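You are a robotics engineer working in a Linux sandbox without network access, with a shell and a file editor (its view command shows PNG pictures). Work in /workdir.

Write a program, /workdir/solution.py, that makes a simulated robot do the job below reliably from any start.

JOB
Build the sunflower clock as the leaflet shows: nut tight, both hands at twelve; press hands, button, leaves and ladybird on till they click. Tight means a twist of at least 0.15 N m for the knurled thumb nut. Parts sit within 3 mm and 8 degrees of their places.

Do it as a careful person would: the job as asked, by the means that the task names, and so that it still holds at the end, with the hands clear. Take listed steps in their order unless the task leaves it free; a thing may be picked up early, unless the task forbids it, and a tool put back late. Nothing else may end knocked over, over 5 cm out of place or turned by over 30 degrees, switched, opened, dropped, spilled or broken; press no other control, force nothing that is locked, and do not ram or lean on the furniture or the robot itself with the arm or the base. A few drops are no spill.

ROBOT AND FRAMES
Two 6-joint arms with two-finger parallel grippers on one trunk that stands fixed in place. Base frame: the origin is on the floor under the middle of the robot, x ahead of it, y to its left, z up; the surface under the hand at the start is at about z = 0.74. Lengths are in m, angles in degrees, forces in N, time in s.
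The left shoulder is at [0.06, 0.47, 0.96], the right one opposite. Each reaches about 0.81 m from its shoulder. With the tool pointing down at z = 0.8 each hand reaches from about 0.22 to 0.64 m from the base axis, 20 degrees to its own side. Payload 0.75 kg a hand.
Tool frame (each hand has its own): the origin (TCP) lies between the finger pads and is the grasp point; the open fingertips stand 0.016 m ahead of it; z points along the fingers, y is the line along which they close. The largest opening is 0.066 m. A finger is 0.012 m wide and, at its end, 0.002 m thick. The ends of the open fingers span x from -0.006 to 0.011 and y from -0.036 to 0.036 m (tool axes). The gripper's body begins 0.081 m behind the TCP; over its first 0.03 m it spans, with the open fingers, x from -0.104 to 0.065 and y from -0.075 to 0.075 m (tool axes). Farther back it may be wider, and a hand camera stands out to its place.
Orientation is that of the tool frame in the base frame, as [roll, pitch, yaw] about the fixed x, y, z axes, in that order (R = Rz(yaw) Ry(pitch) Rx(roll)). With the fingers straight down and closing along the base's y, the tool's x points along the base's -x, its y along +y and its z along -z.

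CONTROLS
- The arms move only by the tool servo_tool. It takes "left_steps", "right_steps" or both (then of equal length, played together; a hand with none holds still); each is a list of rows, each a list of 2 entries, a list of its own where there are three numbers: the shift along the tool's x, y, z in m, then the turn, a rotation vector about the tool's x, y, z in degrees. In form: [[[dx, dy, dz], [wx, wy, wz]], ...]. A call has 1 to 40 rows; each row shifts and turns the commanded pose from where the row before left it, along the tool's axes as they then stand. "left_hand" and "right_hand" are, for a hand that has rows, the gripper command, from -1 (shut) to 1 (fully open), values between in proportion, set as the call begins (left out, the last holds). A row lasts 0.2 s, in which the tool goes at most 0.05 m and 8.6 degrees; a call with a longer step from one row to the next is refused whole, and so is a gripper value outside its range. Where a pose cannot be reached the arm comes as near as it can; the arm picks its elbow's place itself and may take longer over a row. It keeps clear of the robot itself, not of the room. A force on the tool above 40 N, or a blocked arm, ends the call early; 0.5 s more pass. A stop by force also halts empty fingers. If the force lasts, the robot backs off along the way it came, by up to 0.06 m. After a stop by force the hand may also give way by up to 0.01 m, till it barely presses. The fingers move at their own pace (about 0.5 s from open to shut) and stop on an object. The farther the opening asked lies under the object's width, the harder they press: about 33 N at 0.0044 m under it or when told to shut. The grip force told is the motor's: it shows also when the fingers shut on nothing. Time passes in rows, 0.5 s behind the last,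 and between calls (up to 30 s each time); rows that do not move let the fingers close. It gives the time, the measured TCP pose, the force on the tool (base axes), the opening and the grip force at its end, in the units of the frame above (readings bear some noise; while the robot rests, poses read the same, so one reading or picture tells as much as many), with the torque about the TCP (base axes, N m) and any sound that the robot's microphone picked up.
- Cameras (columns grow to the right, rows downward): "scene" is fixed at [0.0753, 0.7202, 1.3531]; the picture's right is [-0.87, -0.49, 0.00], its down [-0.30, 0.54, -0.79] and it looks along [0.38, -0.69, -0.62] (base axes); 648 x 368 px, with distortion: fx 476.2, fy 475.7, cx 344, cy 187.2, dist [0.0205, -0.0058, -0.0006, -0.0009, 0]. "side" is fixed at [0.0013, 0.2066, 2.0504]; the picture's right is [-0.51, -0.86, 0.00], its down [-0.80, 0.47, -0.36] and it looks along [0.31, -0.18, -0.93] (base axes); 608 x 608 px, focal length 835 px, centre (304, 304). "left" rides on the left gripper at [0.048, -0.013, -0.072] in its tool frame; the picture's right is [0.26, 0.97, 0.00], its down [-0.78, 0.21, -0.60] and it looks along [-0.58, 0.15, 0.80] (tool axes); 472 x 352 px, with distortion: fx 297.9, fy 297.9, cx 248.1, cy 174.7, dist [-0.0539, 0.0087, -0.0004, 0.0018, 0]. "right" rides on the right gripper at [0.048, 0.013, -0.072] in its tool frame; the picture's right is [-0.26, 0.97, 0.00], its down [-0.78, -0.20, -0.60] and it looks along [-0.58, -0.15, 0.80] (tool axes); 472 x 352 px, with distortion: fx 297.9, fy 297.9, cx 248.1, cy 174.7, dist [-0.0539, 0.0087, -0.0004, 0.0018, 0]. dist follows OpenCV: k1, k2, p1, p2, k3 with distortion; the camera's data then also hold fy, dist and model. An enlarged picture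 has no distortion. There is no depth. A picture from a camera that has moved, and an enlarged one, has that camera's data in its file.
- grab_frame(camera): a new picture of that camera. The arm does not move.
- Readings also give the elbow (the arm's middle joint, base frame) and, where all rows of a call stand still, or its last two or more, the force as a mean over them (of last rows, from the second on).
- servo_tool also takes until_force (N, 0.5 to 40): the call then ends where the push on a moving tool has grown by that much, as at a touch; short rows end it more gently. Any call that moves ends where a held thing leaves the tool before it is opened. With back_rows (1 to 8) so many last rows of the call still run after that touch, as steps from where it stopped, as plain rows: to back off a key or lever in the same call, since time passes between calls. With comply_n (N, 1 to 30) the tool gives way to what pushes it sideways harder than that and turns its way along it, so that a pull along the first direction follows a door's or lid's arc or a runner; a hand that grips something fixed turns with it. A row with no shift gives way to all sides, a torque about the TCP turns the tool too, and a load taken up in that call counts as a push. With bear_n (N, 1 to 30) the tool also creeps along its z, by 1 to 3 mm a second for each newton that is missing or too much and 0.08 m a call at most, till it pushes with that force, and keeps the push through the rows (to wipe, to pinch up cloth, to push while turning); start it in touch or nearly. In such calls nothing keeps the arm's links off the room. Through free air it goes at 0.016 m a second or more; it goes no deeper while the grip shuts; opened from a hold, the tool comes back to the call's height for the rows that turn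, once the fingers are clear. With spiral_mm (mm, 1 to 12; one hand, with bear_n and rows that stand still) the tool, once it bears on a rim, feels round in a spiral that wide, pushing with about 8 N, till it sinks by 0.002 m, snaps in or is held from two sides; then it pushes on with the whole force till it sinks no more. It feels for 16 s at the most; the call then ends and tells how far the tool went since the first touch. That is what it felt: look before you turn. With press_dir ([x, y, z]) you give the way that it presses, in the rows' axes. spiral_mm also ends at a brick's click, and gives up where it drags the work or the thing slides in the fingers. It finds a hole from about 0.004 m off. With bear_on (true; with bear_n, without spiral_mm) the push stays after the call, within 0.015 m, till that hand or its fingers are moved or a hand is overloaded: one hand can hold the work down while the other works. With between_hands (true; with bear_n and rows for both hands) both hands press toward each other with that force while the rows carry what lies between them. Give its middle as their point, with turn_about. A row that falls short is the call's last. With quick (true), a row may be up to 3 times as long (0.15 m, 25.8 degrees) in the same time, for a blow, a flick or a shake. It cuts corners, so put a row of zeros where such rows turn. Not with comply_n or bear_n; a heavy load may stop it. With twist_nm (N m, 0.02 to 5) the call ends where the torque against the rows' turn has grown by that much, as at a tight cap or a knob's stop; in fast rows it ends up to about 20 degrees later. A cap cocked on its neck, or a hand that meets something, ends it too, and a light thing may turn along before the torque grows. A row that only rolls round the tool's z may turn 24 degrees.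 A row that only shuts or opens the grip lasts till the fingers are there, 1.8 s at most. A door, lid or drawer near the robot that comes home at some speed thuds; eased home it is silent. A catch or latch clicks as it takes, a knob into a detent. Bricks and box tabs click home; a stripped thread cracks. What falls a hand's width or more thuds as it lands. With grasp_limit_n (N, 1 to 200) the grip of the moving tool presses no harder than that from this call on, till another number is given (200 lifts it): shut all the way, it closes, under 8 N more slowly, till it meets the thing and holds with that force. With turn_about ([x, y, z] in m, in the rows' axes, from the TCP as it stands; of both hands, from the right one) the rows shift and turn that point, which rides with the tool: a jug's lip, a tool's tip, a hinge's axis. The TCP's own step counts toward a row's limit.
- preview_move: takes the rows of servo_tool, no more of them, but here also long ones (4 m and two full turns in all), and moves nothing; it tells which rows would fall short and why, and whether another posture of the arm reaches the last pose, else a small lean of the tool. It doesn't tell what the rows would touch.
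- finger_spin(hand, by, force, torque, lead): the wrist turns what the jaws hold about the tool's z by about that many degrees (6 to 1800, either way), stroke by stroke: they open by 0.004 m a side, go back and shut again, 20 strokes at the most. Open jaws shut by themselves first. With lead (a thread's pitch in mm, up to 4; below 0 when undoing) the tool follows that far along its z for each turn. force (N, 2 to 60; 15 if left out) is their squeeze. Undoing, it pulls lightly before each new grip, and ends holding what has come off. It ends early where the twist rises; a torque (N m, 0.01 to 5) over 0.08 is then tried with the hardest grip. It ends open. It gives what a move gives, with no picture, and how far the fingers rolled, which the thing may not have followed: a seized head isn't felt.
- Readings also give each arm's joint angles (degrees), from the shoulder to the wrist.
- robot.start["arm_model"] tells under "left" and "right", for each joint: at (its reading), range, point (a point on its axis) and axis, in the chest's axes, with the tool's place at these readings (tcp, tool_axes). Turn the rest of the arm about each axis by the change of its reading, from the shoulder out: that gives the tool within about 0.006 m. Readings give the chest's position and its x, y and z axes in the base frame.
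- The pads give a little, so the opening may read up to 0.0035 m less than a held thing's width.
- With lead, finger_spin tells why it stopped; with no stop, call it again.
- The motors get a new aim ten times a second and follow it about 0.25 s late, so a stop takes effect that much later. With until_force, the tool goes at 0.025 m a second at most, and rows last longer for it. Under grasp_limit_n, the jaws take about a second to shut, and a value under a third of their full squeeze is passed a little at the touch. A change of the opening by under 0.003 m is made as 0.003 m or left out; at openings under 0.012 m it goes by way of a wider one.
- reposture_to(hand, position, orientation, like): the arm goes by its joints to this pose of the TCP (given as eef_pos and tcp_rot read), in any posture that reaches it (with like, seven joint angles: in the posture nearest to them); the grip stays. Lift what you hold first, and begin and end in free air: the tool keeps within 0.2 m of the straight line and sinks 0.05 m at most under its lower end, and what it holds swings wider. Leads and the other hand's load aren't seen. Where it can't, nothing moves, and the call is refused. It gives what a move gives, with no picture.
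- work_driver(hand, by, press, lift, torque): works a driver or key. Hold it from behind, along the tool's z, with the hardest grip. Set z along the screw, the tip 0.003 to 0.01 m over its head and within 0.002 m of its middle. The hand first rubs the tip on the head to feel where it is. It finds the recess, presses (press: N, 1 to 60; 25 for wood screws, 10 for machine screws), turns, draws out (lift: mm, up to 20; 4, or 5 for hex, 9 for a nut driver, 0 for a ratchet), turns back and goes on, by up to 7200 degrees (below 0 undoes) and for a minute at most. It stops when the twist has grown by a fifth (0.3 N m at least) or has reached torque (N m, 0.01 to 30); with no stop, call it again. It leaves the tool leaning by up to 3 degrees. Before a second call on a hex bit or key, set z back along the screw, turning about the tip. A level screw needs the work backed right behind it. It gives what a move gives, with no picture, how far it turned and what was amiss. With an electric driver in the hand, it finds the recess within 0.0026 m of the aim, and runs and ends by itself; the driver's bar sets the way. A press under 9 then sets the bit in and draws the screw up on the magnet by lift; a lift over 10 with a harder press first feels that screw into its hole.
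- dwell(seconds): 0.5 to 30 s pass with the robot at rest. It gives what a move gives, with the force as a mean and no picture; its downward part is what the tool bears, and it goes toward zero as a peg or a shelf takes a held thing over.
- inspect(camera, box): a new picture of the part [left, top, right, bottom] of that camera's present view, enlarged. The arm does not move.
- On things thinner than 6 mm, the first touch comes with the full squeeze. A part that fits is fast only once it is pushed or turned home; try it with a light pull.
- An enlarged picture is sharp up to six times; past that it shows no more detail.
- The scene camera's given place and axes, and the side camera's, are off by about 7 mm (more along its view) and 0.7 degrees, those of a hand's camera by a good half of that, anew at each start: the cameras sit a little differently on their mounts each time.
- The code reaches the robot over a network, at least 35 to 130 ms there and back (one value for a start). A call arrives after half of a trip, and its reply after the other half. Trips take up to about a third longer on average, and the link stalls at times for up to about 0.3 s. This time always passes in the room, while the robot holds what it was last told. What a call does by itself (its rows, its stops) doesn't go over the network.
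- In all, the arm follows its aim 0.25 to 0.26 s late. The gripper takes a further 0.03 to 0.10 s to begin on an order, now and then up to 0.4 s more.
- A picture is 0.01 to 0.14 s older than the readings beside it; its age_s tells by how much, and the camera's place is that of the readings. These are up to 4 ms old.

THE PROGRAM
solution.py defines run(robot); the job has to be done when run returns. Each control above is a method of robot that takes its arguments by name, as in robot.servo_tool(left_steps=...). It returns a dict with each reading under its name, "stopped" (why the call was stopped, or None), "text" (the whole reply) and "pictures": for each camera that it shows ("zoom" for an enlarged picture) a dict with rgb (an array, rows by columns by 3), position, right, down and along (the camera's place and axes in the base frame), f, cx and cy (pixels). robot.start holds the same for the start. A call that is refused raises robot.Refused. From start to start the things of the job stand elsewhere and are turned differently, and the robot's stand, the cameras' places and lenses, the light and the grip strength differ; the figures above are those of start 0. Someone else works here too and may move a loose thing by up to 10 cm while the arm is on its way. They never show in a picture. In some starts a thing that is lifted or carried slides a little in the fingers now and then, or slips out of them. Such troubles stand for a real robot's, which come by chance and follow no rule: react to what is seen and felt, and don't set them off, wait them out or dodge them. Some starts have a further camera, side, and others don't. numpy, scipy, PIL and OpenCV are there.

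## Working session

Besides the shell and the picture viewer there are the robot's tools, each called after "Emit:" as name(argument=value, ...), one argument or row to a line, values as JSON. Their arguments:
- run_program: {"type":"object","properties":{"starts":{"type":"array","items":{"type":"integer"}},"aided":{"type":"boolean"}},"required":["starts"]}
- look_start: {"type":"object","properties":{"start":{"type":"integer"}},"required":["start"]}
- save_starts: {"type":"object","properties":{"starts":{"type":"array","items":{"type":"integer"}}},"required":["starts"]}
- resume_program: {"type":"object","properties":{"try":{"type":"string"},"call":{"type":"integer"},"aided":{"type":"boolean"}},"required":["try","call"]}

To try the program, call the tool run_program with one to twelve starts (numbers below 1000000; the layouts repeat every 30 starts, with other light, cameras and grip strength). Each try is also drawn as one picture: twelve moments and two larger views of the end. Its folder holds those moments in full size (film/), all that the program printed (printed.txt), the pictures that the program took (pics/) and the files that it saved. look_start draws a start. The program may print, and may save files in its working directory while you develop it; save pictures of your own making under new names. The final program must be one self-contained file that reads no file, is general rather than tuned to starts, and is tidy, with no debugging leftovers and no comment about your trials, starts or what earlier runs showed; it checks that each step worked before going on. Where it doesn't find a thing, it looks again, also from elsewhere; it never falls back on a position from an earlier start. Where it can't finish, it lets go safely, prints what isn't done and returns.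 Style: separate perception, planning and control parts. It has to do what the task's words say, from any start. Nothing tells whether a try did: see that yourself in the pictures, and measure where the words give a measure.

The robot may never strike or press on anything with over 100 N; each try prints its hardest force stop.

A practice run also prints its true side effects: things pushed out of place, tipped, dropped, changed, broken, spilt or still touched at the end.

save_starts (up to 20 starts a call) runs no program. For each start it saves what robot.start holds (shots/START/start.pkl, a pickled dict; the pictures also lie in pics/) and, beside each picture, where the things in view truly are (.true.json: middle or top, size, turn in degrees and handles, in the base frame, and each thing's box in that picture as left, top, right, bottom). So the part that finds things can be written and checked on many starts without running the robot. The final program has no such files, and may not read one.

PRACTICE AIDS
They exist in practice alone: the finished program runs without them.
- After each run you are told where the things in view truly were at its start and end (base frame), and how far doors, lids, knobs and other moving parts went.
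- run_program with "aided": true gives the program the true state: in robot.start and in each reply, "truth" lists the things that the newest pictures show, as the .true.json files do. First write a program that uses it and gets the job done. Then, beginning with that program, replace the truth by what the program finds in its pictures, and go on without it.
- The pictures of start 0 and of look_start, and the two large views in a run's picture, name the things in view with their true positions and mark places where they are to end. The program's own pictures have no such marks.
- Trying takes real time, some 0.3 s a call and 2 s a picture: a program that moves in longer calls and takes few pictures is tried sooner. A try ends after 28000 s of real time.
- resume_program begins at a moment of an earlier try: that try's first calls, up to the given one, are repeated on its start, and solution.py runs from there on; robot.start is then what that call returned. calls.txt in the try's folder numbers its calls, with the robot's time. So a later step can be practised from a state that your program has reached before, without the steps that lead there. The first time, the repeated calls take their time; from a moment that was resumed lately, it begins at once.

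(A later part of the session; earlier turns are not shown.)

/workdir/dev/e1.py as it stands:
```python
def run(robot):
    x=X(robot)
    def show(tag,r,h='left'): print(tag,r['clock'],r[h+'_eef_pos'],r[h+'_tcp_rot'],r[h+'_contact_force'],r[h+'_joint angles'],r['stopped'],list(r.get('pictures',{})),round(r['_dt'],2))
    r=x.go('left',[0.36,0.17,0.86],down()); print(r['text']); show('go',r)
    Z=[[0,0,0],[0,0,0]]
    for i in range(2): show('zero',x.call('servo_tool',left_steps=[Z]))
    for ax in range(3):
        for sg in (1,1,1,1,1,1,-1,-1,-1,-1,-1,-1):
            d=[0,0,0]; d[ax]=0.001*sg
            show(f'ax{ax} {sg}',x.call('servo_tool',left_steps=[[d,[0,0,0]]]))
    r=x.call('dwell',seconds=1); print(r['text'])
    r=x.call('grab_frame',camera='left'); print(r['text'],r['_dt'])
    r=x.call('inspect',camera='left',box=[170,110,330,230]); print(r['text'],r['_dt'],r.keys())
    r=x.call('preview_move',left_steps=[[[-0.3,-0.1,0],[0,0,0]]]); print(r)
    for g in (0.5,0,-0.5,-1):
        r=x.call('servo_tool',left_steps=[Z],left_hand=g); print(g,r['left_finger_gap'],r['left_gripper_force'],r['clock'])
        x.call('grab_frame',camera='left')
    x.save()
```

```bash
cd /workdir; cat src/35_plan.py src/30_kin.py
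```

```text
# =============================================================================
# Planning: grips, places and ways
# =============================================================================

@dataclass
class Move:
    """One arm takes a part and sets it down at the goal, a pose on the table or on the stalk."""
    cost: float
    arm: object
    pinch: Pinch
    hold: np.ndarray        # the tool's pose in the part's frame
    goal: np.ndarray = None


def hold_of(pinch, tilt):
    """The tool's pose in the part's frame; a tilt leans the camera's side down, which lengthens the reach."""
    over = flat_pose(*np.array([pinch.x, pinch.y, pinch.z]) * MM, pinch.bearing * DEG)
    lean = pose_of(np.sin(tilt * DEG) * np.array([-4, 0, 5]) * MM, turn((0, tilt * DEG, 0)))
    return over @ lean @ HANGING @ pose_of(-FINGERTIPS)


def opening_for(pinch):
    return (pinch.width + (11 if pinch.width > 45 else 18)) * MM


def footprint(kind, pose):
    return apply(pose, kind.rim)


def bulk(pose):
    """Points spread over the body and the wrist of a hand at that pose."""
    body = itertools.product(np.linspace(-104, 66, 6), np.linspace(-75, 75, 5), (-81, -130))
    return apply(pose, np.array([*body, *box_corners((-40, 40), (-40, 40), (-40, -170, -210))]) * MM)


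def deck_gap(pose, opening):
    """How much nearer the robot would let a hand come to its deck, whose edge runs along y."""
    half = np.array([(2, opening / 2 / MM + 4, -26), (-4, 54, -72), (3, 54, -92), (34, 6, -87), (15, 24, -162)]) * MM
    beyond = apply(pose, np.vstack([half, half * [1, -1, 1]]))[:, ::2] - DECK_EDGE
    return (norm(np.maximum(beyond, 0)) + np.minimum(beyond.max(1), 0)).min() - 15 * MM


def clock_footprint(pose, waiting=LADYBIRD):
    """The table that the clock covers by the time that the waiting part is built in."""
    spread = [kind for kind in (RING, LEAVES) if kind is RING or STEPS.index(kind) < STEPS.index(waiting)]
    return np.vstack([footprint(STALK, pose)] + [footprint(kind, pose @ kind.seat_pose()) for kind in spread])


def room_map(point_sets):
    """For each cell of the table, how far it is from the nearest of the points."""
    free = np.ones(MAP_SHAPE, np.uint8)
    for points in point_sets:
        free[cells_of(points)] = 0
    return cv2.distanceTransform(free, cv2.DIST_L2, 5) * CELL


def shortfall(value, wanted, step):
    return (np.maximum(wanted - value, 0) / step) ** 2


def cheapest(moves):
    return min((move for move in moves if np.isfinite(move.cost)), key=lambda move: move.cost, default=None)


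class Planner:
    """Chooses where the clock is built, which hand takes a part and how, and where parts wait.

    It only uses the table within the outline of where the kit lay at first, and takes a leaning card to stand
    right behind that.
    """
    FINGERS = {side: (finger_shape(side), finger_root(side)) for side in (-1, 1)}
    EASY_REACH, FAR_REACH = 0.54, 0.57
    STRANGER_HEIGHTS = (0.02, 0.04, 0.06)
    CLOCK_MARGIN = 16 * MM

    def __init__(self, scene):
        self.scene, self.arms = scene, scene.arms
        points = np.vstack([footprint(part.kind, part.pose)[:, :2] for part in scene.known()])
        self.area = ConvexHull(points).equations
        ys = np.arange(-0.45, 0.6, 0.015)
        far = self.area[self.area[:, 0] > 0.7]
        xs = (-(np.outer(ys, far[:, 1]) + far[:, 2]) / far[:, 0]).min(1).clip(0.55, points[:, 0].max()) + 0.025
        self.card = np.vstack([np.c_[xs + 0.5 * h, ys, np.full(len(ys), TABLE_Z + h)] for h in np.arange(0, 0.27, 0.02)])
        self.stem_side = 1 if scene.parts[LEAVES].pose[1, 3] >= 0 else -1
        self.site = scene.stalk.pose

    # -- what a pose costs ------------------------------------------------------------------------------------------

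    def obstacles(self, without=None, riders=False):
        """Points on all that stands about but one part, and but what rides on that unless asked for."""
        strangers = self.scene.strangers
        columns = [np.c_[strangers, np.full(len(strangers), TABLE_Z + h)] for h in self.STRANGER_HEIGHTS]
        left_out = [without, *(self.scene.riding(without.frame) if without and not riders else ())]
        parts = [footprint(part.kind, part.pose) for part in self.scene.known() if part not in left_out]
        return np.vstack([self.card, *columns, *parts])

    def clearance(self, arm, pose, opening, obstacles):
        """How far the hand at that pose stays from the obstacles, and its body from the table and the robot's deck."""
        points = apply(inverse(pose), obstacles[norm(obstacles - pose[:3, 3]) < 0.2])
        gaps = [apply(pose, block.corners)[:, 2] - TABLE_Z + 5 * MM for block in (PALM, CAMERA_HOUSING)]
        gaps += [block.distance(points) for block in (PALM, CAMERA_HOUSING)]
        for side, blocks in self.FINGERS.items():
            gaps += [block.distance(points - [0, side * opening / 2, 0]) for block in blocks]
        return min(np.concatenate(gaps).min(), deck_gap(arm.as_read(pose), opening))

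    @staticmethod
    def strain(arm, pose):
        """Grows as the arm nears the end of its reach or has to roll its forearm."""
        joints = arm.kinematics.rough_posture(pose) - arm.bias * [0, 1, 1, 0, 0, 0]
        leeway = arm.kinematics.leeway(joints)
        sideways = abs(pose[:3, 2] @ heading(bearing_of(pose[:3, 3] - arm.kinematics.shoulder) + np.pi / 2))
        roll = np.arctan2(sideways, abs(np.sin(joints[4])) + 0.1)
        if leeway < -1 * DEG or roll > 55 * DEG:
            return np.inf
        return shortfall(leeway, 15 * DEG, 6 * DEG) + shortfall(leeway, 5 * DEG, 2 * DEG) + (roll / (40 * DEG)) ** 2

    def cost(self, arm, pose, opening, obstacles):
        strain = self.strain(arm, pose)
        if np.isinf(strain):
            return strain
        clearance = self.clearance(arm, pose, opening, obstacles)
        return strain + shortfall(clearance, 14 * MM, 8 * MM) + shortfall(clearance, 3 * MM, 2 * MM)

    def grips(self, part, tilts):
        """The ways to take the part, the best first."""
        obstacles, moves = self.obstacles(part, riders=True), []
        probes = footprint(part.kind, part.pose)[::len(part.kind.rim) // 12]
        hiders = [other for other in self.scene.known() if other not in self.scene.group(part)]
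        covers = [footprint(rider.kind, rider.frame.local)[:, :2] / MM for rider in self.scene.riding(part.frame)]
        pinches = [p for p in part.kind.pinches if all(norm(cover - (p.x, p.y)).min() > 25 for cover in covers)]
        for arm, pinch, tilt in itertools.product(self.arms, pinches, tilts):
            hold = hold_of(pinch, tilt)
            cost = self.cost(arm, part.pose @ hold, opening_for(pinch), obstacles) + (tilt / 25) ** 2 + pinch.cost
            if np.isfinite(cost):
                unseen = hidden(probes, apply(part.pose @ hold, arm.camera.local[:3, 3]), hiders).mean()
                moves.append(Move(cost + 4 * unseen, arm, pinch, hold))
        return sorted(moves, key=lambda move: move.cost)

    def transfer(self, part, goals, tilts):
        """The best way to bring the part to one of the goals with a single grip."""
        obstacles, grips, moves = self.obstacles(part), self.grips(part, tilts), []
        for arm in self.arms:
            for grip in [grip for grip in grips if grip.arm is arm][:1 if part.kind.period == 0 else None]:
                moves += [replace(grip, goal=goal, cost=grip.cost + self.cost(
                    arm, goal @ grip.hold, grip.pinch.width * MM + 6 * MM, obstacles)) for goal in goals]
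        return cheapest(moves)

    def mounting(self, part):
        """The best way to take the part and put it on the stalk."""
        seat = self.scene.stalk.pose @ part.kind.seat_pose()
        goals = [seat @ flat_pose(0, 0, 0, angle * DEG) for angle in range(0, 360, part.kind.period or 15)]
        return self.transfer(part, goals, (0, 12, 22) if part.kind in (RING, DIAL) else (0,))

    # -- places on the table ----------------------------------------------------------------------------------------

    def overhang(self, points):
        return (points[..., :2] @ self.area[:, :2].T + self.area[:, 2]).max((-1, -2))

    def waiting(self):
        return [part for part in self.scene.known() if part.loose and part is not self.scene.stalk]

    @staticmethod
    def gap(part, points):
        return look_up(room_map([points]), footprint(part.kind, part.pose)).min()

    def awkwardness(self, pose):
        """Small where both hands reach straight down on the shaft, and the hand on the leaves' side along the stem."""
        reach = max(self.reaches(pose, NUT).values())
        stem = self.stem_side * wrap(yaw_of(pose) - np.pi / 2)
        stem_end = apply(pose, (0, STEM_END.y * MM, 0))
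        return (shortfall(-reach, -0.53, 0.02) + (wrap(stem - 103 * DEG) / (7 * DEG)) ** 2
                + shortfall(stem_end[0], 0.28, 0.01))

    def reaches(self, site, kind):
        """How far each arm has to reach for the part's place on a clock that lies there."""
        seat = apply(site, np.array(kind.seat or (0, 0, 0)) * MM)
        return {arm: norm((seat - arm.kinematics.shoulder)[:2]) for arm in self.arms}

    def stalk_is_handy(self, kind):
        """Whether the stalk lies well for that step. After the nut, one hand's reach is enough."""
        if STEPS.index(kind) > STEPS.index(NUT):
            return min(self.reaches(self.scene.stalk.pose, kind).values()) < self.FAR_REACH
        return self.awkwardness(self.scene.stalk.pose) < 5

    def choose_site(self):
        """Where the stalk is to lie: handy, and with few parts in the way."""
        rooms = {part: room_map([footprint(part.kind, part.pose)]) for part in self.waiting()}
        strangers = room_map([self.scene.strangers])

        def cost(pose):
            moved = sum(1 + (part.radius / 0.05) ** 2 for part, room in rooms.items()
                        if look_up(room, clock_footprint(pose, part.kind)).min() < self.CLOCK_MARGIN)
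            return (self.awkwardness(pose) + moved + shortfall(-self.overhang(footprint(STALK, pose)), -5 * MM, 7 * MM)
                    + shortfall(look_up(strangers, clock_footprint(pose)).min(), 0.03, 5 * MM))

        sites = [flat_pose(x, y, TABLE_Z, self.stem_side * stem * DEG + np.pi / 2) for x in np.arange(0.28, 0.395, 0.01)
                 for y in np.arange(-0.05, 0.055, 0.01) for stem in (98, 103, 108)]
        self.site = min((site for site in sites if self.awkwardness(site) < 1.5), key=cost)

    def builders(self, kind):
        """The arms that reach the part's place on the clock."""
        reaches = self.reaches(self.site, kind)
        return [arm for arm in self.arms if reaches[arm] < max(min(reaches.values()), self.FAR_REACH) + MM]

    def parking(self, part, reserved=(), may_displace=False):
        """The best way to set the part down at a free place, from which it can be built in or is nearer to that."""
        kind, others = part.kind, [other for other in self.scene.known() if other not in self.scene.group(part)]
        small = [other for other in others if may_displace and other.radius < 0.04 and other.loose]
        kept = [footprint(other.kind, other.pose) for other in others if other not in small]
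        room = room_map([*kept, self.scene.strangers, *reserved])
        if kind is not STALK:
            room = np.minimum(room, room_map([clock_footprint(self.site, kind)]) - self.CLOCK_MARGIN + 5 * MM)
        small_rooms = [room_map([footprint(other.kind, other.pose)]) for other in small]
        places = np.array([(x, y, TABLE_Z) for x in np.arange(0.2, 0.65, 0.012) for y in np.arange(-0.35, 0.5, 0.012)])
        places = places[self.overhang(places[:, None]) < 0]
        outline = kind.rim[::max(1, len(kind.rim) // 150)]
        pinched = np.mean([(pinch.x, pinch.y, 0) for pinch in kind.pinches], axis=0) * MM
        wanted = 0.012 if part.radius > 0.05 else 0.028
        grips, obstacles, moves = self.grips(part, (0, 15, 25, 33, 40, 46, 52)), self.obstacles(part), []
        for arm in self.arms:
            shoulder = arm.kinematics.shoulder
            for grip in [grip for grip in grips if grip.arm is arm][:5]:
                for spin in (0,) if kind.period == 0 else (0, -25, 25):
                    yaws = (yaw_of(part.pose) + spin * DEG + np.arctan2(*(places - shoulder).T[1::-1])
                            - bearing_of(part.pose[:3, 3] - shoulder))
                    turns = Rotation.from_rotvec(np.outer(yaws, UP)).as_matrix()
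                    points, fingertips, wrists = (places[:, None] + np.einsum('nij,kj->nki', turns, local) for local in (
                        outline, [pinched], [grip.hold[:3, 3] - arm.kinematics.lengths[2] * grip.hold[:3, 2]]))
                    reach = np.min([norm((fingertips[:, 0] - builder.kinematics.shoulder)[:, :2])
                                    for builder in self.builders(kind)], axis=0)
                    gap = look_up(room, points).min(1)
                    costs = (np.maximum(reach - self.EASY_REACH, 0) / 0.01 + shortfall(gap, wanted, 8 * MM)
                             + np.where(gap < 6 * MM, np.inf, 0) + shortfall(-self.overhang(points), 0, 6 * MM)
                             + sum(2.0 * (look_up(other, points).min(1) < wanted) for other in small_rooms)
                             + shortfall(places[:, 0], 0.285, 0.015) + norm(places - part.pose[:3, 3]) / 0.1)
                    stretch = norm(wrists[:, 0] - shoulder)
                    ranks = costs + shortfall(-stretch, -0.55, 0.015) + shortfall(stretch, 0.3, 0.03)
                    for best in np.argsort(ranks)[:4]:
                        goal = pose_of(places[best], turns[best])
                        cost = self.cost(arm, goal @ grip.hold, opening_for(grip.pinch), obstacles)
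                        moves.append(replace(grip, goal=goal, cost=grip.cost + costs[best] + cost))
        return cheapest(moves)

    # -- ways -------------------------------------------------------------------------------------------------------

    def way(self, arm, goal, load=None):
        """Joint angles that go up, across and down to the goal, as low as is clear of everything."""
        obstacles = np.vstack([self.obstacles(load), *(bulk(other.pose) for other in self.arms if other is not arm)])
        carried = load and Block(apply(load.frame.local, load.hull) / MM)
        low_points = np.vstack([FINGERTIPS[None]] + ([carried.corners] if load else []))

        def raised(pose, height):
            return shifted(pose, UP * max(0, TABLE_Z + height - apply(pose, low_points)[:, 2].min()))

        def clearance(joints):
            pose = arm.true_pose(joints)
            gap = self.clearance(arm, pose, arm.gap, obstacles)
            return min(gap, carried.distance(apply(inverse(pose), obstacles)).min()) if load else gap

        options = []
        for height, timing in itertools.product((0.045, 0.075, 0.135) if load else (0.135,), (1, 0.35, 3)):
            rise, above = arm.line(raised(arm.pose, height)), raised(goal, height)
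            first, last = rise[-1], arm.joints_for(above)
            across = []
            for share in np.linspace(0, 1, int(np.abs((last - first) / [1, 1, 2, 3, 3, 3]).max() / (4 * DEG)) + 2)[1:]:
                joints = first + (last - first) * np.r_[[share] * 5, share ** timing]
                pose = arm.true_pose(joints)
                level = (1 - share) * arm.true_pose(first)[2, 3] + share * above[2, 3]
                across.append(arm.joints_for(shifted(pose, UP * (level - pose[2, 3])), joints))
            gap = min(clearance(joints) for joints in across)
            options.append((min(gap, 15 * MM), -len(options), rise + across + arm.line(goal, across[-1])))
            if gap >= 15 * MM:
                break
        return max(options)[2]

    def lookout(self, arm, target, busy):
        """A pose from which the camera sees the target from the side, clear of the other hand at its busy poses."""
        obstacles = np.vstack([self.obstacles(), *map(bulk, busy)])
        hiders = [body for body in self.scene.hiders() if body not in arm.bodies]
        probes = target + np.c_[circle(0.012, 8), np.zeros(8)]
        options = []
        for swing, distance, dip in itertools.product(range(-45, 46, 15), (0.29, 0.32, 0.35), (20, 28)):
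            toward = heading(bearing_of(arm.kinematics.shoulder - target) + swing * DEG)
            rotation = turn(UP * bearing_of(toward)) @ turn((0, 20 * DEG, 0)) @ HANGING[:3, :3]
            camera = target + distance * (np.cos(dip * DEG) * toward + np.sin(dip * DEG) * UP)
            pose = pose_of(camera - rotation @ (arm.camera.local[:3, 3] * [1, 0, 1]), rotation)
            cramped = shortfall(self.clearance(arm, pose, FULL_OPENING, obstacles), 30 * MM, 10 * MM)
            options.append(Move(self.strain(arm, pose) + cramped + 3 * hidden(probes, camera, hiders).mean()
                                + (swing / 45) ** 2 + (distance - 0.29) / 0.05 + (dip - 20) / 8, arm, None, None, pose))
        return cheapest(options).goal

    @staticmethod
    def viewpoint(arm, x, y, z, inward=0, tilt=-10):
        """A pose that faces ahead or so many degrees inward, with y counted toward the arm's own side."""
        side = np.sign(arm.kinematics.shoulder[1])
        return flat_pose(x, side * y, z, np.pi - side * inward * DEG) @ pose_of(rotation=turn((0, tilt * DEG, 0))) @ HANGING


# =============================================================================
# Planning: the arm's kinematics
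# =============================================================================

class Kinematics:
    """One arm's six joints, from the model that the robot gives."""
    WEIGHTS = np.repeat([1.0, 0.15], 3)
    LEAST_BEND = 18 * DEG

    def __init__(self, model, chest):
        real = self.real = [k for k, axis in enumerate(model['axis']) if any(axis)]
        self.zero = np.radians(model['at'])[real]
        self.limits = np.radians(model['range'])[real].T
        self.points = apply(chest, np.array(model['point'])[real])
        self.axes = unit(np.array(model['axis'])[real]) @ chest[:3, :3].T
        self.tool = chest @ pose_of(model['tcp'], nearest_rotation(np.array(model['tool_axes']).T))
        self.shoulder, elbow, wrist = self.points[[1, 2, 4]]
        links = np.array([elbow - self.shoulder, wrist - elbow, self.tool[:3, 3] - wrist])
        self.lengths = norm(links)
        self.bearing = bearing_of(wrist - self.shoulder)
        self.slopes = np.arctan2(links[:, 2], links @ heading(self.bearing))
        self.limits[0, 2] = self.zero[2] + self.slopes[1] - self.slopes[0] + self.LEAST_BEND

    def forward(self, joints):
        """The tool's pose and its Jacobian in base axes."""
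        pose, points, axes = np.eye(4), [], []
        for point, axis, angle in zip(self.points, self.axes, joints - self.zero):
            points.append(apply(pose, point))
            axes.append(pose[:3, :3] @ axis)
            rotation = turn(axis * angle)
            pose = pose @ pose_of(point - rotation @ point, rotation)
        pose, axes = pose @ self.tool, np.array(axes)
        return pose, np.vstack([np.cross(axes, pose[:3, 3] - points).T, axes.T])

    def pose(self, joints):
        return self.forward(joints)[0]

    def correction(self, joints, target, damping=1e-4, movable=True):
        """A step of the joints toward the target that stays small where the wrist is stretched, and the error."""
        pose, jacobian = self.forward(joints)
        error = self.WEIGHTS * np.r_[target[:3, 3] - pose[:3, 3], turn_vector(target[:3, :3] @ pose[:3, :3].T)]
        jacobian = self.WEIGHTS[:, None] * jacobian * movable
        return np.linalg.solve(jacobian.T @ jacobian + damping * np.eye(6), jacobian.T @ error), norm(error)

    def solve(self, target, joints, limits=(-np.inf, np.inf)):
        """The joints near the given ones, and within the limits, that come closest to the target."""
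        joints = np.clip(joints, *limits)
        for _ in range(15):
            step, miss = self.correction(joints, target)
            if miss < 0.02 * MM:
                break
            blocked = np.where(step > 0, joints >= limits[1], joints <= limits[0])
            if blocked.any():
                step, _ = self.correction(joints, target, movable=~blocked)
            joints = np.clip(joints + step * min(1, 0.5 / max(np.abs(step).max(), 1e-9)), *limits)
        return joints

    def rough_posture(self, target):
        """The joints, with the elbow up and the forearm unrolled, that put the wrist where the target needs it."""
        away = target[:3, 3] - self.lengths[2] * target[:3, 2] - self.shoulder
        bearing, rise = bearing_of(away), np.arctan2(away[2], np.hypot(*away[:2]))
        bend = np.arccos(min(norm(away) / self.lengths[:2].sum(), 1))
        slopes = [rise + bend, rise - bend, np.arctan2(target[2, 2], target[:3, 2] @ heading(bearing))]
        joints = self.zero.copy()
        joints[0] += np.sign(self.axes[0, 2]) * wrap(bearing - self.bearing)
        joints[[1, 2, 4]] -= np.diff(np.r_[0, slopes - self.slopes])
        roll = yaw_of(target @ HANGING) - yaw_of(self.tool @ HANGING) - bearing + self.bearing
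        joints[3], joints[5] = 0, wrap(joints[5] + np.sign(self.axes[5, 2]) * roll)
        return joints

    def leeway(self, joints):
        """How far the joints stay from their limits, as an angle at the shoulder."""
        return (np.minimum(joints - self.limits[0], self.limits[1] - joints) * [1, 1, 0.5, 1, 1, 0.5]).min()
```

```bash
cd /workdir; for r in runs/02[5-9]_* runs/03*; do grep -H -E '!! setback' $r/log.txt | grep -E 'slip|slid|ended early' | cut -c1-140; done; echo; grep -c 'left the tool' runs/02[5-9]_*/log.txt runs/03*/log.txt | grep -v ':0'; cat src/22_colour.py
```

```text
runs/030_start25/log.txt:[1096] !! setback step the hour hand has slid
runs/032_start23/log.txt:[248] !! setback place_stalk the stalk has slipped out
runs/032_start23/log.txt:[662] !! setback step the thumb nut has slid
runs/032_start23/log.txt:[831] !! setback step a move has ended early
runs/032_start24/log.txt:[327] !! setback step a move has ended early
runs/032_start5/log.txt:[724] !! setback step the thumb nut has slipped out

runs/029_start9/log.txt:39
runs/030_start11/log.txt:1
runs/030_start17/log.txt:1
runs/032_start23/log.txt:4
runs/032_start24/log.txt:1
runs/032_start5/log.txt:1


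# =============================================================================
# Perception: spotting parts by their colour
# =============================================================================

# Colours as multiples of the table's red, green and blue, which takes out the light and the camera's cast.
COLOURS = {
    'table': [(1, 1, 1), (0.6, 0.6, 0.6)],
    'dark': [(0.15, 0.15, 0.15)],
    'white': [(1.6, 1.75, 1.9)],
    'green': [(0.4, 0.88, 0.69)],
    'orange': [(1.48, 0.95, 0.47)],
    'yellow': [(1.47, 1.34, 0.45)],
    'brown': [(0.69, 0.55, 0.47), (0.45, 0.33, 0.3)],
    'ochre': [(1.14, 1.03, 0.66), (1.55, 1.55, 1.02)],
    'red': [(1.14, 0.4, 0.47)],
    'blue': [(0.34, 0.56, 1.38)],
    'slate': [(0.5, 0.7, 1.0)],
}
PLAIN = ('table', 'dark', 'white')

CELL = 1.5 * MM
MAP_CORNER, MAP_SHAPE = np.array([0.1, -0.5]), (760, 440)


def cells_of(points):
    """Rows and columns on the map of the table."""
    cells = np.clip(np.round((points[..., :2] - MAP_CORNER) / CELL).astype(int), 0, np.array(MAP_SHAPE[::-1]) - 1)
    return cells[..., 1], cells[..., 0]


def look_up(table_map, points):
    return table_map[cells_of(points)]


def disc_mask(radius):
    return cv2.getStructuringElement(cv2.MORPH_ELLIPSE, (2 * round(radius / CELL) + 1,) * 2)


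def colour_features(rgb):
    red, green, blue = np.moveaxis(np.log(np.asarray(rgb, np.float32) + 0.05), -1, 0)
    return np.stack([red - green, blue - green, 0.3 * green], -1)


def table_colour(view):
    """The commonest light colour that the view has where the kit lies."""
    points = [(x, y, TABLE_Z) for x in np.arange(0.28, 0.55, 0.01) for y in np.arange(-0.2, 0.35, 0.01)]
    pixels = view.project(np.array(points))
    colours = view.sample(pixels[view.inside(pixels)][None])[0]
    colours = colours[colours.min(1) > 50]
    features = colour_features(colours / 128)
    alike = norm(features[:, None] - features) < 0.06
    return np.median(colours[alike[alike.sum(1).argmax()]], axis=0)


class ColourView:
    """A view with a colour's name for each pixel."""

    def __init__(self, view, table):
        self.view = view
        names, samples = zip(*[(name, sample) for name in COLOURS for sample in COLOURS[name]])
        features = colour_features(view.image / table)
        self.names = np.array(names)
        self.labels = np.argmin([((features - f) ** 2).sum(-1) for f in colour_features(samples)], axis=0)

    def mask(self, colours):
        return np.isin(self.names, colours)[self.labels].astype(np.uint8)

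    def from_above(self, mask, height):
        """The mask on the map of the table, for things of that height."""
        to_camera = inverse(self.view.frame.world())
        plane = to_camera[:3] @ np.array([[CELL, 0, MAP_CORNER[0]], [0, CELL, MAP_CORNER[1]],
                                          [0, 0, TABLE_Z + height], [0, 0, 1]])
        lens = np.array([[self.view.focal, 0, self.view.centre[0]], [0, self.view.focal, self.view.centre[1]], [0, 0, 1]])
        top = cv2.warpPerspective(mask * np.float32(1), lens @ plane, MAP_SHAPE[::-1],
                                  flags=cv2.INTER_LINEAR | cv2.WARP_INVERSE_MAP)
        rows, columns = np.ogrid[:MAP_SHAPE[0], :MAP_SHAPE[1]]
        depth = plane[2, 0] * columns + plane[2, 1] * rows + plane[2, 2]
        return ((top > 0.5) & (depth > 0) & (depth < 0.65)).astype(np.uint8)

    def candidates(self, kind, lift=0.0):
        """Poses on the table where, that far above it, the part's colour has about its shape; the best first."""
        top = self.from_above(self.mask(kind.colours), lift + 0.8 * kind.solids[0].top)
        stencils = stencils_of(kind)
        reach = len(stencils[0][1]) // 2
        area = (stencils[0][1] > 0).sum()
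        count, _, boxes, _ = cv2.connectedComponentsWithStats(cv2.dilate(top, disc_mask(CELL)))
        padded = np.pad(np.float32(top), 2 * reach)
        found = []
        for left, upper, width, height, size in boxes[1:]:
            if size > 0.45 * area:
                margin = reach // 3
                window = padded[upper + reach - margin:upper + height + 3 * reach + margin,
                                left + reach - margin:left + width + 3 * reach + margin]
                peaks = [(*cv2.minMaxLoc(cv2.matchTemplate(window, stencil, cv2.TM_CCORR))[1::2], yaw)
                         for yaw, stencil in stencils]
                merit, cell, yaw = max(peaks)
                place = MAP_CORNER + (np.add(cell, (left, upper)) - margin) * CELL
                found.append((merit, flat_pose(*place, TABLE_Z, yaw)))
        paper = cv2.blur(np.float32(self.from_above(self.mask(['white']), 0)), (35, 35))
        return [pose for merit, pose in sorted(found, key=lambda item: -item[0])
                if merit > 0.35 and look_up(paper, pose[:3, 3]) < 0.35]

    def share(self, body, colours, hiders):
        """How much of the body's visible top has one of the colours."""
        points = apply(body.frame.world(), body.kind.skin)
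        pixels = self.view.project(points)
        shown = self.view.inside(pixels) & ~hidden(points, self.view.eye(), hiders)
        columns, rows = np.round(pixels[shown]).astype(int).T
        return self.mask(colours)[rows, columns].sum() / max(shown.sum(), len(points) / 8)


@functools.lru_cache(maxsize=None)
def stencils_of(kind):
    """For some turns of the part, weights that count for its footprint and against what lies round it."""
    reach = int((norm(kind.skin[:, :2]).max() + 10 * MM) / CELL)
    grid = np.dstack([*np.meshgrid(*[np.arange(-reach, reach + 1) * CELL] * 2), np.full((2 * reach + 1,) * 2, MM)])
    period = 30 if len(kind.lookalikes) > 1 else kind.period
    stencils = []
    for yaw in np.arange(0, max(period, 1), min(10, max(period, 1) / 6 if period else 10)) * DEG:
        points = apply(flat_pose(0, 0, 0, -yaw), grid)
        inside = np.any([solid.contains(points) for solid in kind.solids], axis=0).astype(np.uint8)
        around = cv2.dilate(inside, disc_mask(8 * MM)) - cv2.dilate(inside, disc_mask(2 * MM))
        stencils.append((yaw, np.float32(inside / inside.sum() - around / around.sum())))
    return stencilsgrep: runs/031_start0/log.txt: No such file or directory
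```

```bash
cd /workdir; cat dev/hook.py; cat dev/common.py; cat tmp/e1.py | head -30
```

```text
# ---- development hook ----
import os, pickle, time, sys, traceback
np.set_printoptions(precision=2, suppress=True, linewidth=220)
class Dev:
    calls = 0; truth = {}; log = None; images = 0; job = None; overlays = True; shots = None
def note(*words):
    print(f'[{Dev.calls}]', *[f'{w:.2f}' if isinstance(w, float) else w for w in words], file=Dev.log, flush=True)
class Spy:
    def __init__(self, robot):
        self.robot = robot; self.start = robot.start; self.Refused = robot.Refused; self.absorb(robot.start)
    def absorb(self, r):
        for t in r.get('truth') or []: Dev.truth[t['name']] = dict(t, call=Dev.calls)
    def __getattr__(self, name):
        def call(**kw):
            Dev.calls += 1
            r = getattr(self.robot, name)(**kw); self.absorb(r)
            if name == 'inspect' and Dev.shots is not None:
                Dev.shots.append(dict(r['pictures']['zoom'], rgb=cv2.imencode('.png', r['pictures']['zoom']['rgb'])[1]))
            if name == 'dwell' and Dev.shots is not None:
                Dev.shots.append({k: v for k, v in r.items() if k not in ('pictures', 'truth')})
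            if name == 'dwell' and 'heard' in r['text']: note('  . dwell', [l for l in r['text'].split('\n') if 'heard' in l])
            if name not in ('inspect', 'grab_frame', 'dwell'):
                side = kw.get('hand') or ('left' if 'left_steps' in kw else 'right')
                opts = {k: (round(v, 2) if isinstance(v, float) else v) for k, v in kw.items() if 'steps' not in k}
                extra = [l for l in r['text'].split('\n') if not l.startswith(('left_', 'right_', 'clock', 'chest', 'left joints', 'right joints'))]
                note('  .', name[:6], side[0], len(kw.get(side + '_steps', [])), opts or '', 't', r.get('clock'), 'F', r.get(side + '_contact_force'),
                     r.get(side + '_mean force', ''), 'M', r.get(side + '_moment'), 'gap', r.get(side + '_finger_gap') * 1e3, 'STOP ' + r['stopped'] if r['stopped'] else '', ' | '.join(extra))
            return r
        return call
def _picture(fit, label):
    return np.hstack([draw(v, fit.outlines, 1, f'{Dev.calls} {label} ' + ' '.join(f'{fit.support(g, v)[0]:.2f}' for g in fit.groups)) for v in fit.views])
def _overlay(fit, label):
    Dev.images += 1
    if Dev.overlays: cv2.imwrite(f'ov/{Dev.calls:04d}_{Dev.images:04d}_{label}.jpg', _picture(fit, label), [1, 88])
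_keep = Fit.keep
def _spy_keep(self, *a, **k):
    names = '+'.join(g[0].kind.name.split()[0] if hasattr(g[0], 'kind') else 'f' for g in self.groups)
    label = sys._getframe(1).f_code.co_name + '_' + names
    _overlay(self, label); shares = ' '.join(f'{self.support(g, v)[0]:.2f}' for v in self.views for g in self.groups)
    kept = _keep(self, *a, **k)
    note('  ~' if kept else '  ? FAILED', label, shares, 'tries', getattr(self, 'rounds', 0))
    return kept
Fit.keep = _spy_keep
_refine = Fit.refine
def _spy_refine(self, *a):
    self.rounds = getattr(self, 'rounds', 0) + 1
    return _refine(self, *a)
Fit.refine = _spy_refine
def _traced(cls, name):
    f = getattr(cls, name)
    def g(self, *a, **k):
        words = [x.kind.name if isinstance(x, Part) else x.name if isinstance(x, Kind) else x.side if isinstance(x, Arm) else
                 f'{x.arm.side} tilt {np.arccos(-x.hold[2, 2]) / DEG:.0f} cost {x.cost:.1f}' if isinstance(x, Move) else '' for x in a]
        note('>>', name, *words)
        try: return f(self, *a, **k)
        except Setback as e:
            if not hasattr(e, 'told'): note('!! setback', name, e); e.told = True
            raise
    setattr(cls, name, g)
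_follow = Arm.follow; MOVES = []
def _spy_follow(self, path, pace=1.0, free=True, **k):
    b, c = self.joints.copy(), self.command.copy(); ran = _follow(self, path, pace, free, **k)
    MOVES.append(dict(call=Dev.calls, side=self.side, before=b, c0=c, path=np.array(path), command=self.command.copy(), after=self.joints.copy(), free=free, ran=ran, pace=pace, lead=self.lead.copy()))
    return ran
Arm.follow = _spy_follow
def compare(job, kinds=None):
    for name, t in Dev.truth.items():
        if name in KINDS and (kinds is None or KINDS[name] in kinds):
            p = job.scene.parts.get(KINDS[name])
            if p is None: note('   missing', name); continue
            d = step_between(truth_pose(t), p.pose) / U; per = p.kind.period
            note('   ', name, f'cert {p.certainty:.2f}', (p.pose[:3, 3] - truth_pose(t)[:3, 3]) / MM, f'{wrap(d[5], per) if per else 0:.1f}', 'at', t['call'], t['centre'], t['foot_top_z'], 'tilt', t['tilt'])
import io
def dumps(thing):
    solids = {id(k.solids): i for i, k in enumerate(KIT)}
    class P(pickle.Pickler):
        def persistent_id(self, o):
            if isinstance(o, Kind): return ('kind', KIT.index(o))
            if isinstance(o, list) and id(o) in solids: return ('solids', solids[id(o)])
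            if isinstance(o, Spy) or type(o).__name__ == 'Replay': return ('robot', 0)
            if isinstance(o, ColourView): return ('none', 0)
            if isinstance(o, type) and o.__name__ == 'Refused': return ('refused', 0)
            if isinstance(o, dict) and 'clock' in o and 'text' in o: return ('reply', repr({k: v for k, v in o.items() if k in ('stopped', 'text')}))
            if isinstance(o, type) and globals().get(o.__name__) is o and o.__module__ == Job.__module__: return ('class', o.__name__)
        def reducer_override(self, o):
            if type(o).__module__ == Job.__module__ and not isinstance(o, type) and not callable(o): return (object.__new__, (type(o),), o.__dict__)
            return NotImplemented
    f = io.BytesIO(); P(f).dump(thing); return f.getvalue()
def loads(data, robot):
    class Q(pickle.Unpickler):
        def persistent_load(self, k):
            return {'kind': lambda: KIT[k[1]], 'solids': lambda: KIT[k[1]].solids, 'robot': lambda: robot, 'none': lambda: None, 'refused': lambda: robot.Refused, 'reply': lambda: eval(k[1]), 'class': lambda: globals()[k[1]]}[k[0]]()
    return Q(io.BytesIO(data)).load()
def checkpoint(job, name):
    open(f'state_{Dev.calls:04d}_{name}.pkl', 'wb').write(dumps(job))
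def restore(path, robot):
    Dev.calls = int(os.path.basename(path).split('_')[1])
    return loads(open(path, 'rb').read(), robot)
def _recorded(name):
    f = getattr(Scene, name)
    def g(self, *a, **k):
        if Dev.shots is not None: return f(self, *a, **k)
        state = dumps((self, a, k)); Dev.shots = []; first = Dev.calls + 1
        try: return f(self, *a, **k)
        finally:
            what = next((x.kind.name.split()[0] for x in a if isinstance(x, Part)), '')
            pickle.dump((name, state, Dev.shots, dict(Dev.truth)), open(f'rec/{first:04d}_{name}_{what}.pkl', 'wb')); Dev.shots = None
    setattr(Scene, name, g)
def _after(cls, name, fn):
    f = getattr(cls, name)
    def g(self, *a, **k):
        try: return f(self, *a, **k)
        finally: fn(self, *a)
    setattr(cls, name, g)
def true_state(job):
    job.handler.arms[0].robot.grab_frame(camera='scene')
    T = {KINDS[n]: t for n, t in Dev.truth.items() if n in KINDS}
    if STALK not in T: return
    S = truth_pose(T[STALK]); note('   truth stalk', S[:3, 3] / MM, yaw_of(S) / DEG, 'tilt', T[STALK]['tilt'], 'mine', job.scene.stalk.pose[:3, 3] / MM, yaw_of(job.scene.stalk.pose) / DEG)
    for k in STEPS:
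        if k in T:
            r = inverse(S) @ truth_pose(T[k]); p = job.scene.parts[k]
            if r[2, 3] > 5 * MM or T[k]['tilt'] > 3 or not p.loose:
                if k is Dev.current or Dev.current is None: note('   truth', k.name, r[:3, 3] / MM, f'{yaw_of(r) / DEG:.1f}', 'tilt', T[k]['tilt'], 'age', Dev.calls - T[k]['call'], 'mine', p.frame.local[:3, 3] / MM, f'{yaw_of(p.frame.local) / DEG:.1f} {tilt_of(p.frame.local) / DEG:.1f}')
def _stepped(job, kind):
    Dev.current = kind
    if Dev.truth: true_state(job)
    if sys.exc_info()[0] is None:
        checkpoint(job, kind.name.split()[0] + ('_tight' if kind is NUT and job.tight else ''))
def _surveyed(h):
    if Dev.truth: h.arms[0].robot.grab_frame(camera='scene')
    words = []
    for k, p in h.scene.parts.items():
        t = next((t for n, t in Dev.truth.items() if KINDS.get(n) is k), None)
        if p.loose: words.append(f'{k.name[:4]} {p.certainty:.2f}' + (f'/{norm((p.pose - truth_pose(t))[:3, 3]) / MM:.0f}' if t else ''))
    note('   found', *words, 'offsets', *[np.degrees(a.bias).round(1) for a in h.arms])
def run(robot):
    os.makedirs('ov', exist_ok=True); os.makedirs('rec', exist_ok=True); Dev.log = open('log.txt', 'w'); t0 = time.time()
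    for cls, names in ((Handler, 'survey take set_down relay place_stalk let_go post_lookout inspect_seat'), (Job, 'step'), (Fitting, 'aim lower release'), (Tightening, 'stroke')):
        for name in names.split(): _traced(cls, name)
    _after(Job, 'step', _stepped); _after(Handler, 'survey', _surveyed)
    _after(Fitting, 'look', lambda f, *a: note('   at', (f.offset() / U).round(1), f'h {f.height() / MM:.1f}', 'corr', *[(step_between(a.tool.anchor, a.pose) / U).round(1) for a in (f.arm, f.observer)]))
    _after(Fitting, 'pass_gate', lambda f, g: note(f'   gate {g / MM:.0f} end'))
    _after(Arm, 'settle', lambda a, goal, point, *t: note('   settled', ((apply(a.pose, point) - apply(goal, point)) / MM).round(1), f'{norm(turn_vector(inverse(goal) @ a.pose)) / DEG:.1f}'))
    _after(Arm, 'feel', lambda a, *t: note('   felt'))
    _after(Scene, 'find_on_post', lambda s, arms, p: note('   on post', (p.frame.local[:3, 3] / MM).round(1), f'yaw {yaw_of(p.frame.local) / DEG:.1f} tilt {tilt_of(p.frame.local) / DEG:.1f}'))
    _after(Tightening, 'look', lambda t: note('   nut', (t.nut.frame.local[:3, 3] / MM).round(1), 'tool', (step_between(t.round_nut(yaw_of(t.turner.pose @ HANGING)), t.turner.pose) / U).round(1)))
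    _after(Handler, 'check_hold', lambda h, arm, part: note('   hold', (step_between(inverse(h.origins[part].hold), part.frame.local) / U).round(1), f'gap {arm.gap / MM:.1f}'))
    for name in ('sight', 'sight_held', 'spot', 'watch', 'calibrate', 'review'):
        if hasattr(Scene, name): _recorded(name)
    try: experiment(Spy(robot))
    except Exception:
        note(traceback.format_exc()); print(traceback.format_exc()[-150:])
    pickle.dump(MOVES, open('moves.pkl', 'wb'))
    print('calls', Dev.calls, 'real', round(time.time() - t0), 'cpu', round(time.process_time()))
Dev.current = None
KINDS={'clock stalk':STALK,'large petal ring':RING,'numbered petal ring':DIAL,'seed disc':DISC,'knurled thumb nut':NUT,'short hour hand':HOUR,'long minute hand':MINUTE,'centre button':BUTTON,'leaf pair':LEAVES,'foam ladybird':LADYBIRD}
OFF={STALK:57.3,HOUR:-16.0,MINUTE:-27.5}
U=np.repeat([MM,DEG],3)
def truth_pose(t):
    return flat_pose(*t['centre'][:2],t['foot_top_z'][0],t['yaw']*DEG)@flat_pose(0,OFF.get(KINDS[t['name']],0)*MM)
def draw(view,outlines,z=1,text=''):
    im=cv2.resize(view.rgb[...,::-1],None,fx=z,fy=z,interpolation=cv2.INTER_CUBIC)
    for o in outlines:
        if o.view is not view: continue
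        px=o.projected()[0]; m=o.matches() if o.found is not None else np.zeros(len(px),bool)
        for p,k in zip(px,m): cv2.circle(im,tuple(np.int32(((p+0.5)*z-0.5)*8)),7,(0,255,0) if k else (255,0,255),-1,cv2.LINE_AA,3)
    if text: cv2.putText(im,text,(3,13),0,0.42,(0,0,0),3,cv2.LINE_AA); cv2.putText(im,text,(3,13),0,0.42,(255,255,255),1,cv2.LINE_AA)
    return im
import re
def sub(path, old, new, count=1):
    s = open(path).read()
    assert s.count(old) >= 1, (path, old)
    assert count != 1 or s.count(old) == 1, (path, old, s.count(old))
    open(path, 'w').write(s.replace(old, new))
def between(path, start, end, new):
    s = open(path).read()
    assert s.count(start) == 1, (path, start, s.count(start))
    a = s.index(start); b = s.index(end, a) if end else len(s)
    open(path, 'w').write(s[:a] + new + s[b:])
H, K, T, C, S, N, P, A, J = ('/workdir/src/' + n + '.py' for n in '00_head 10_kit 20_track 22_colour 25_scene 30_kin 35_plan 40_arm 50_job'.split())
```

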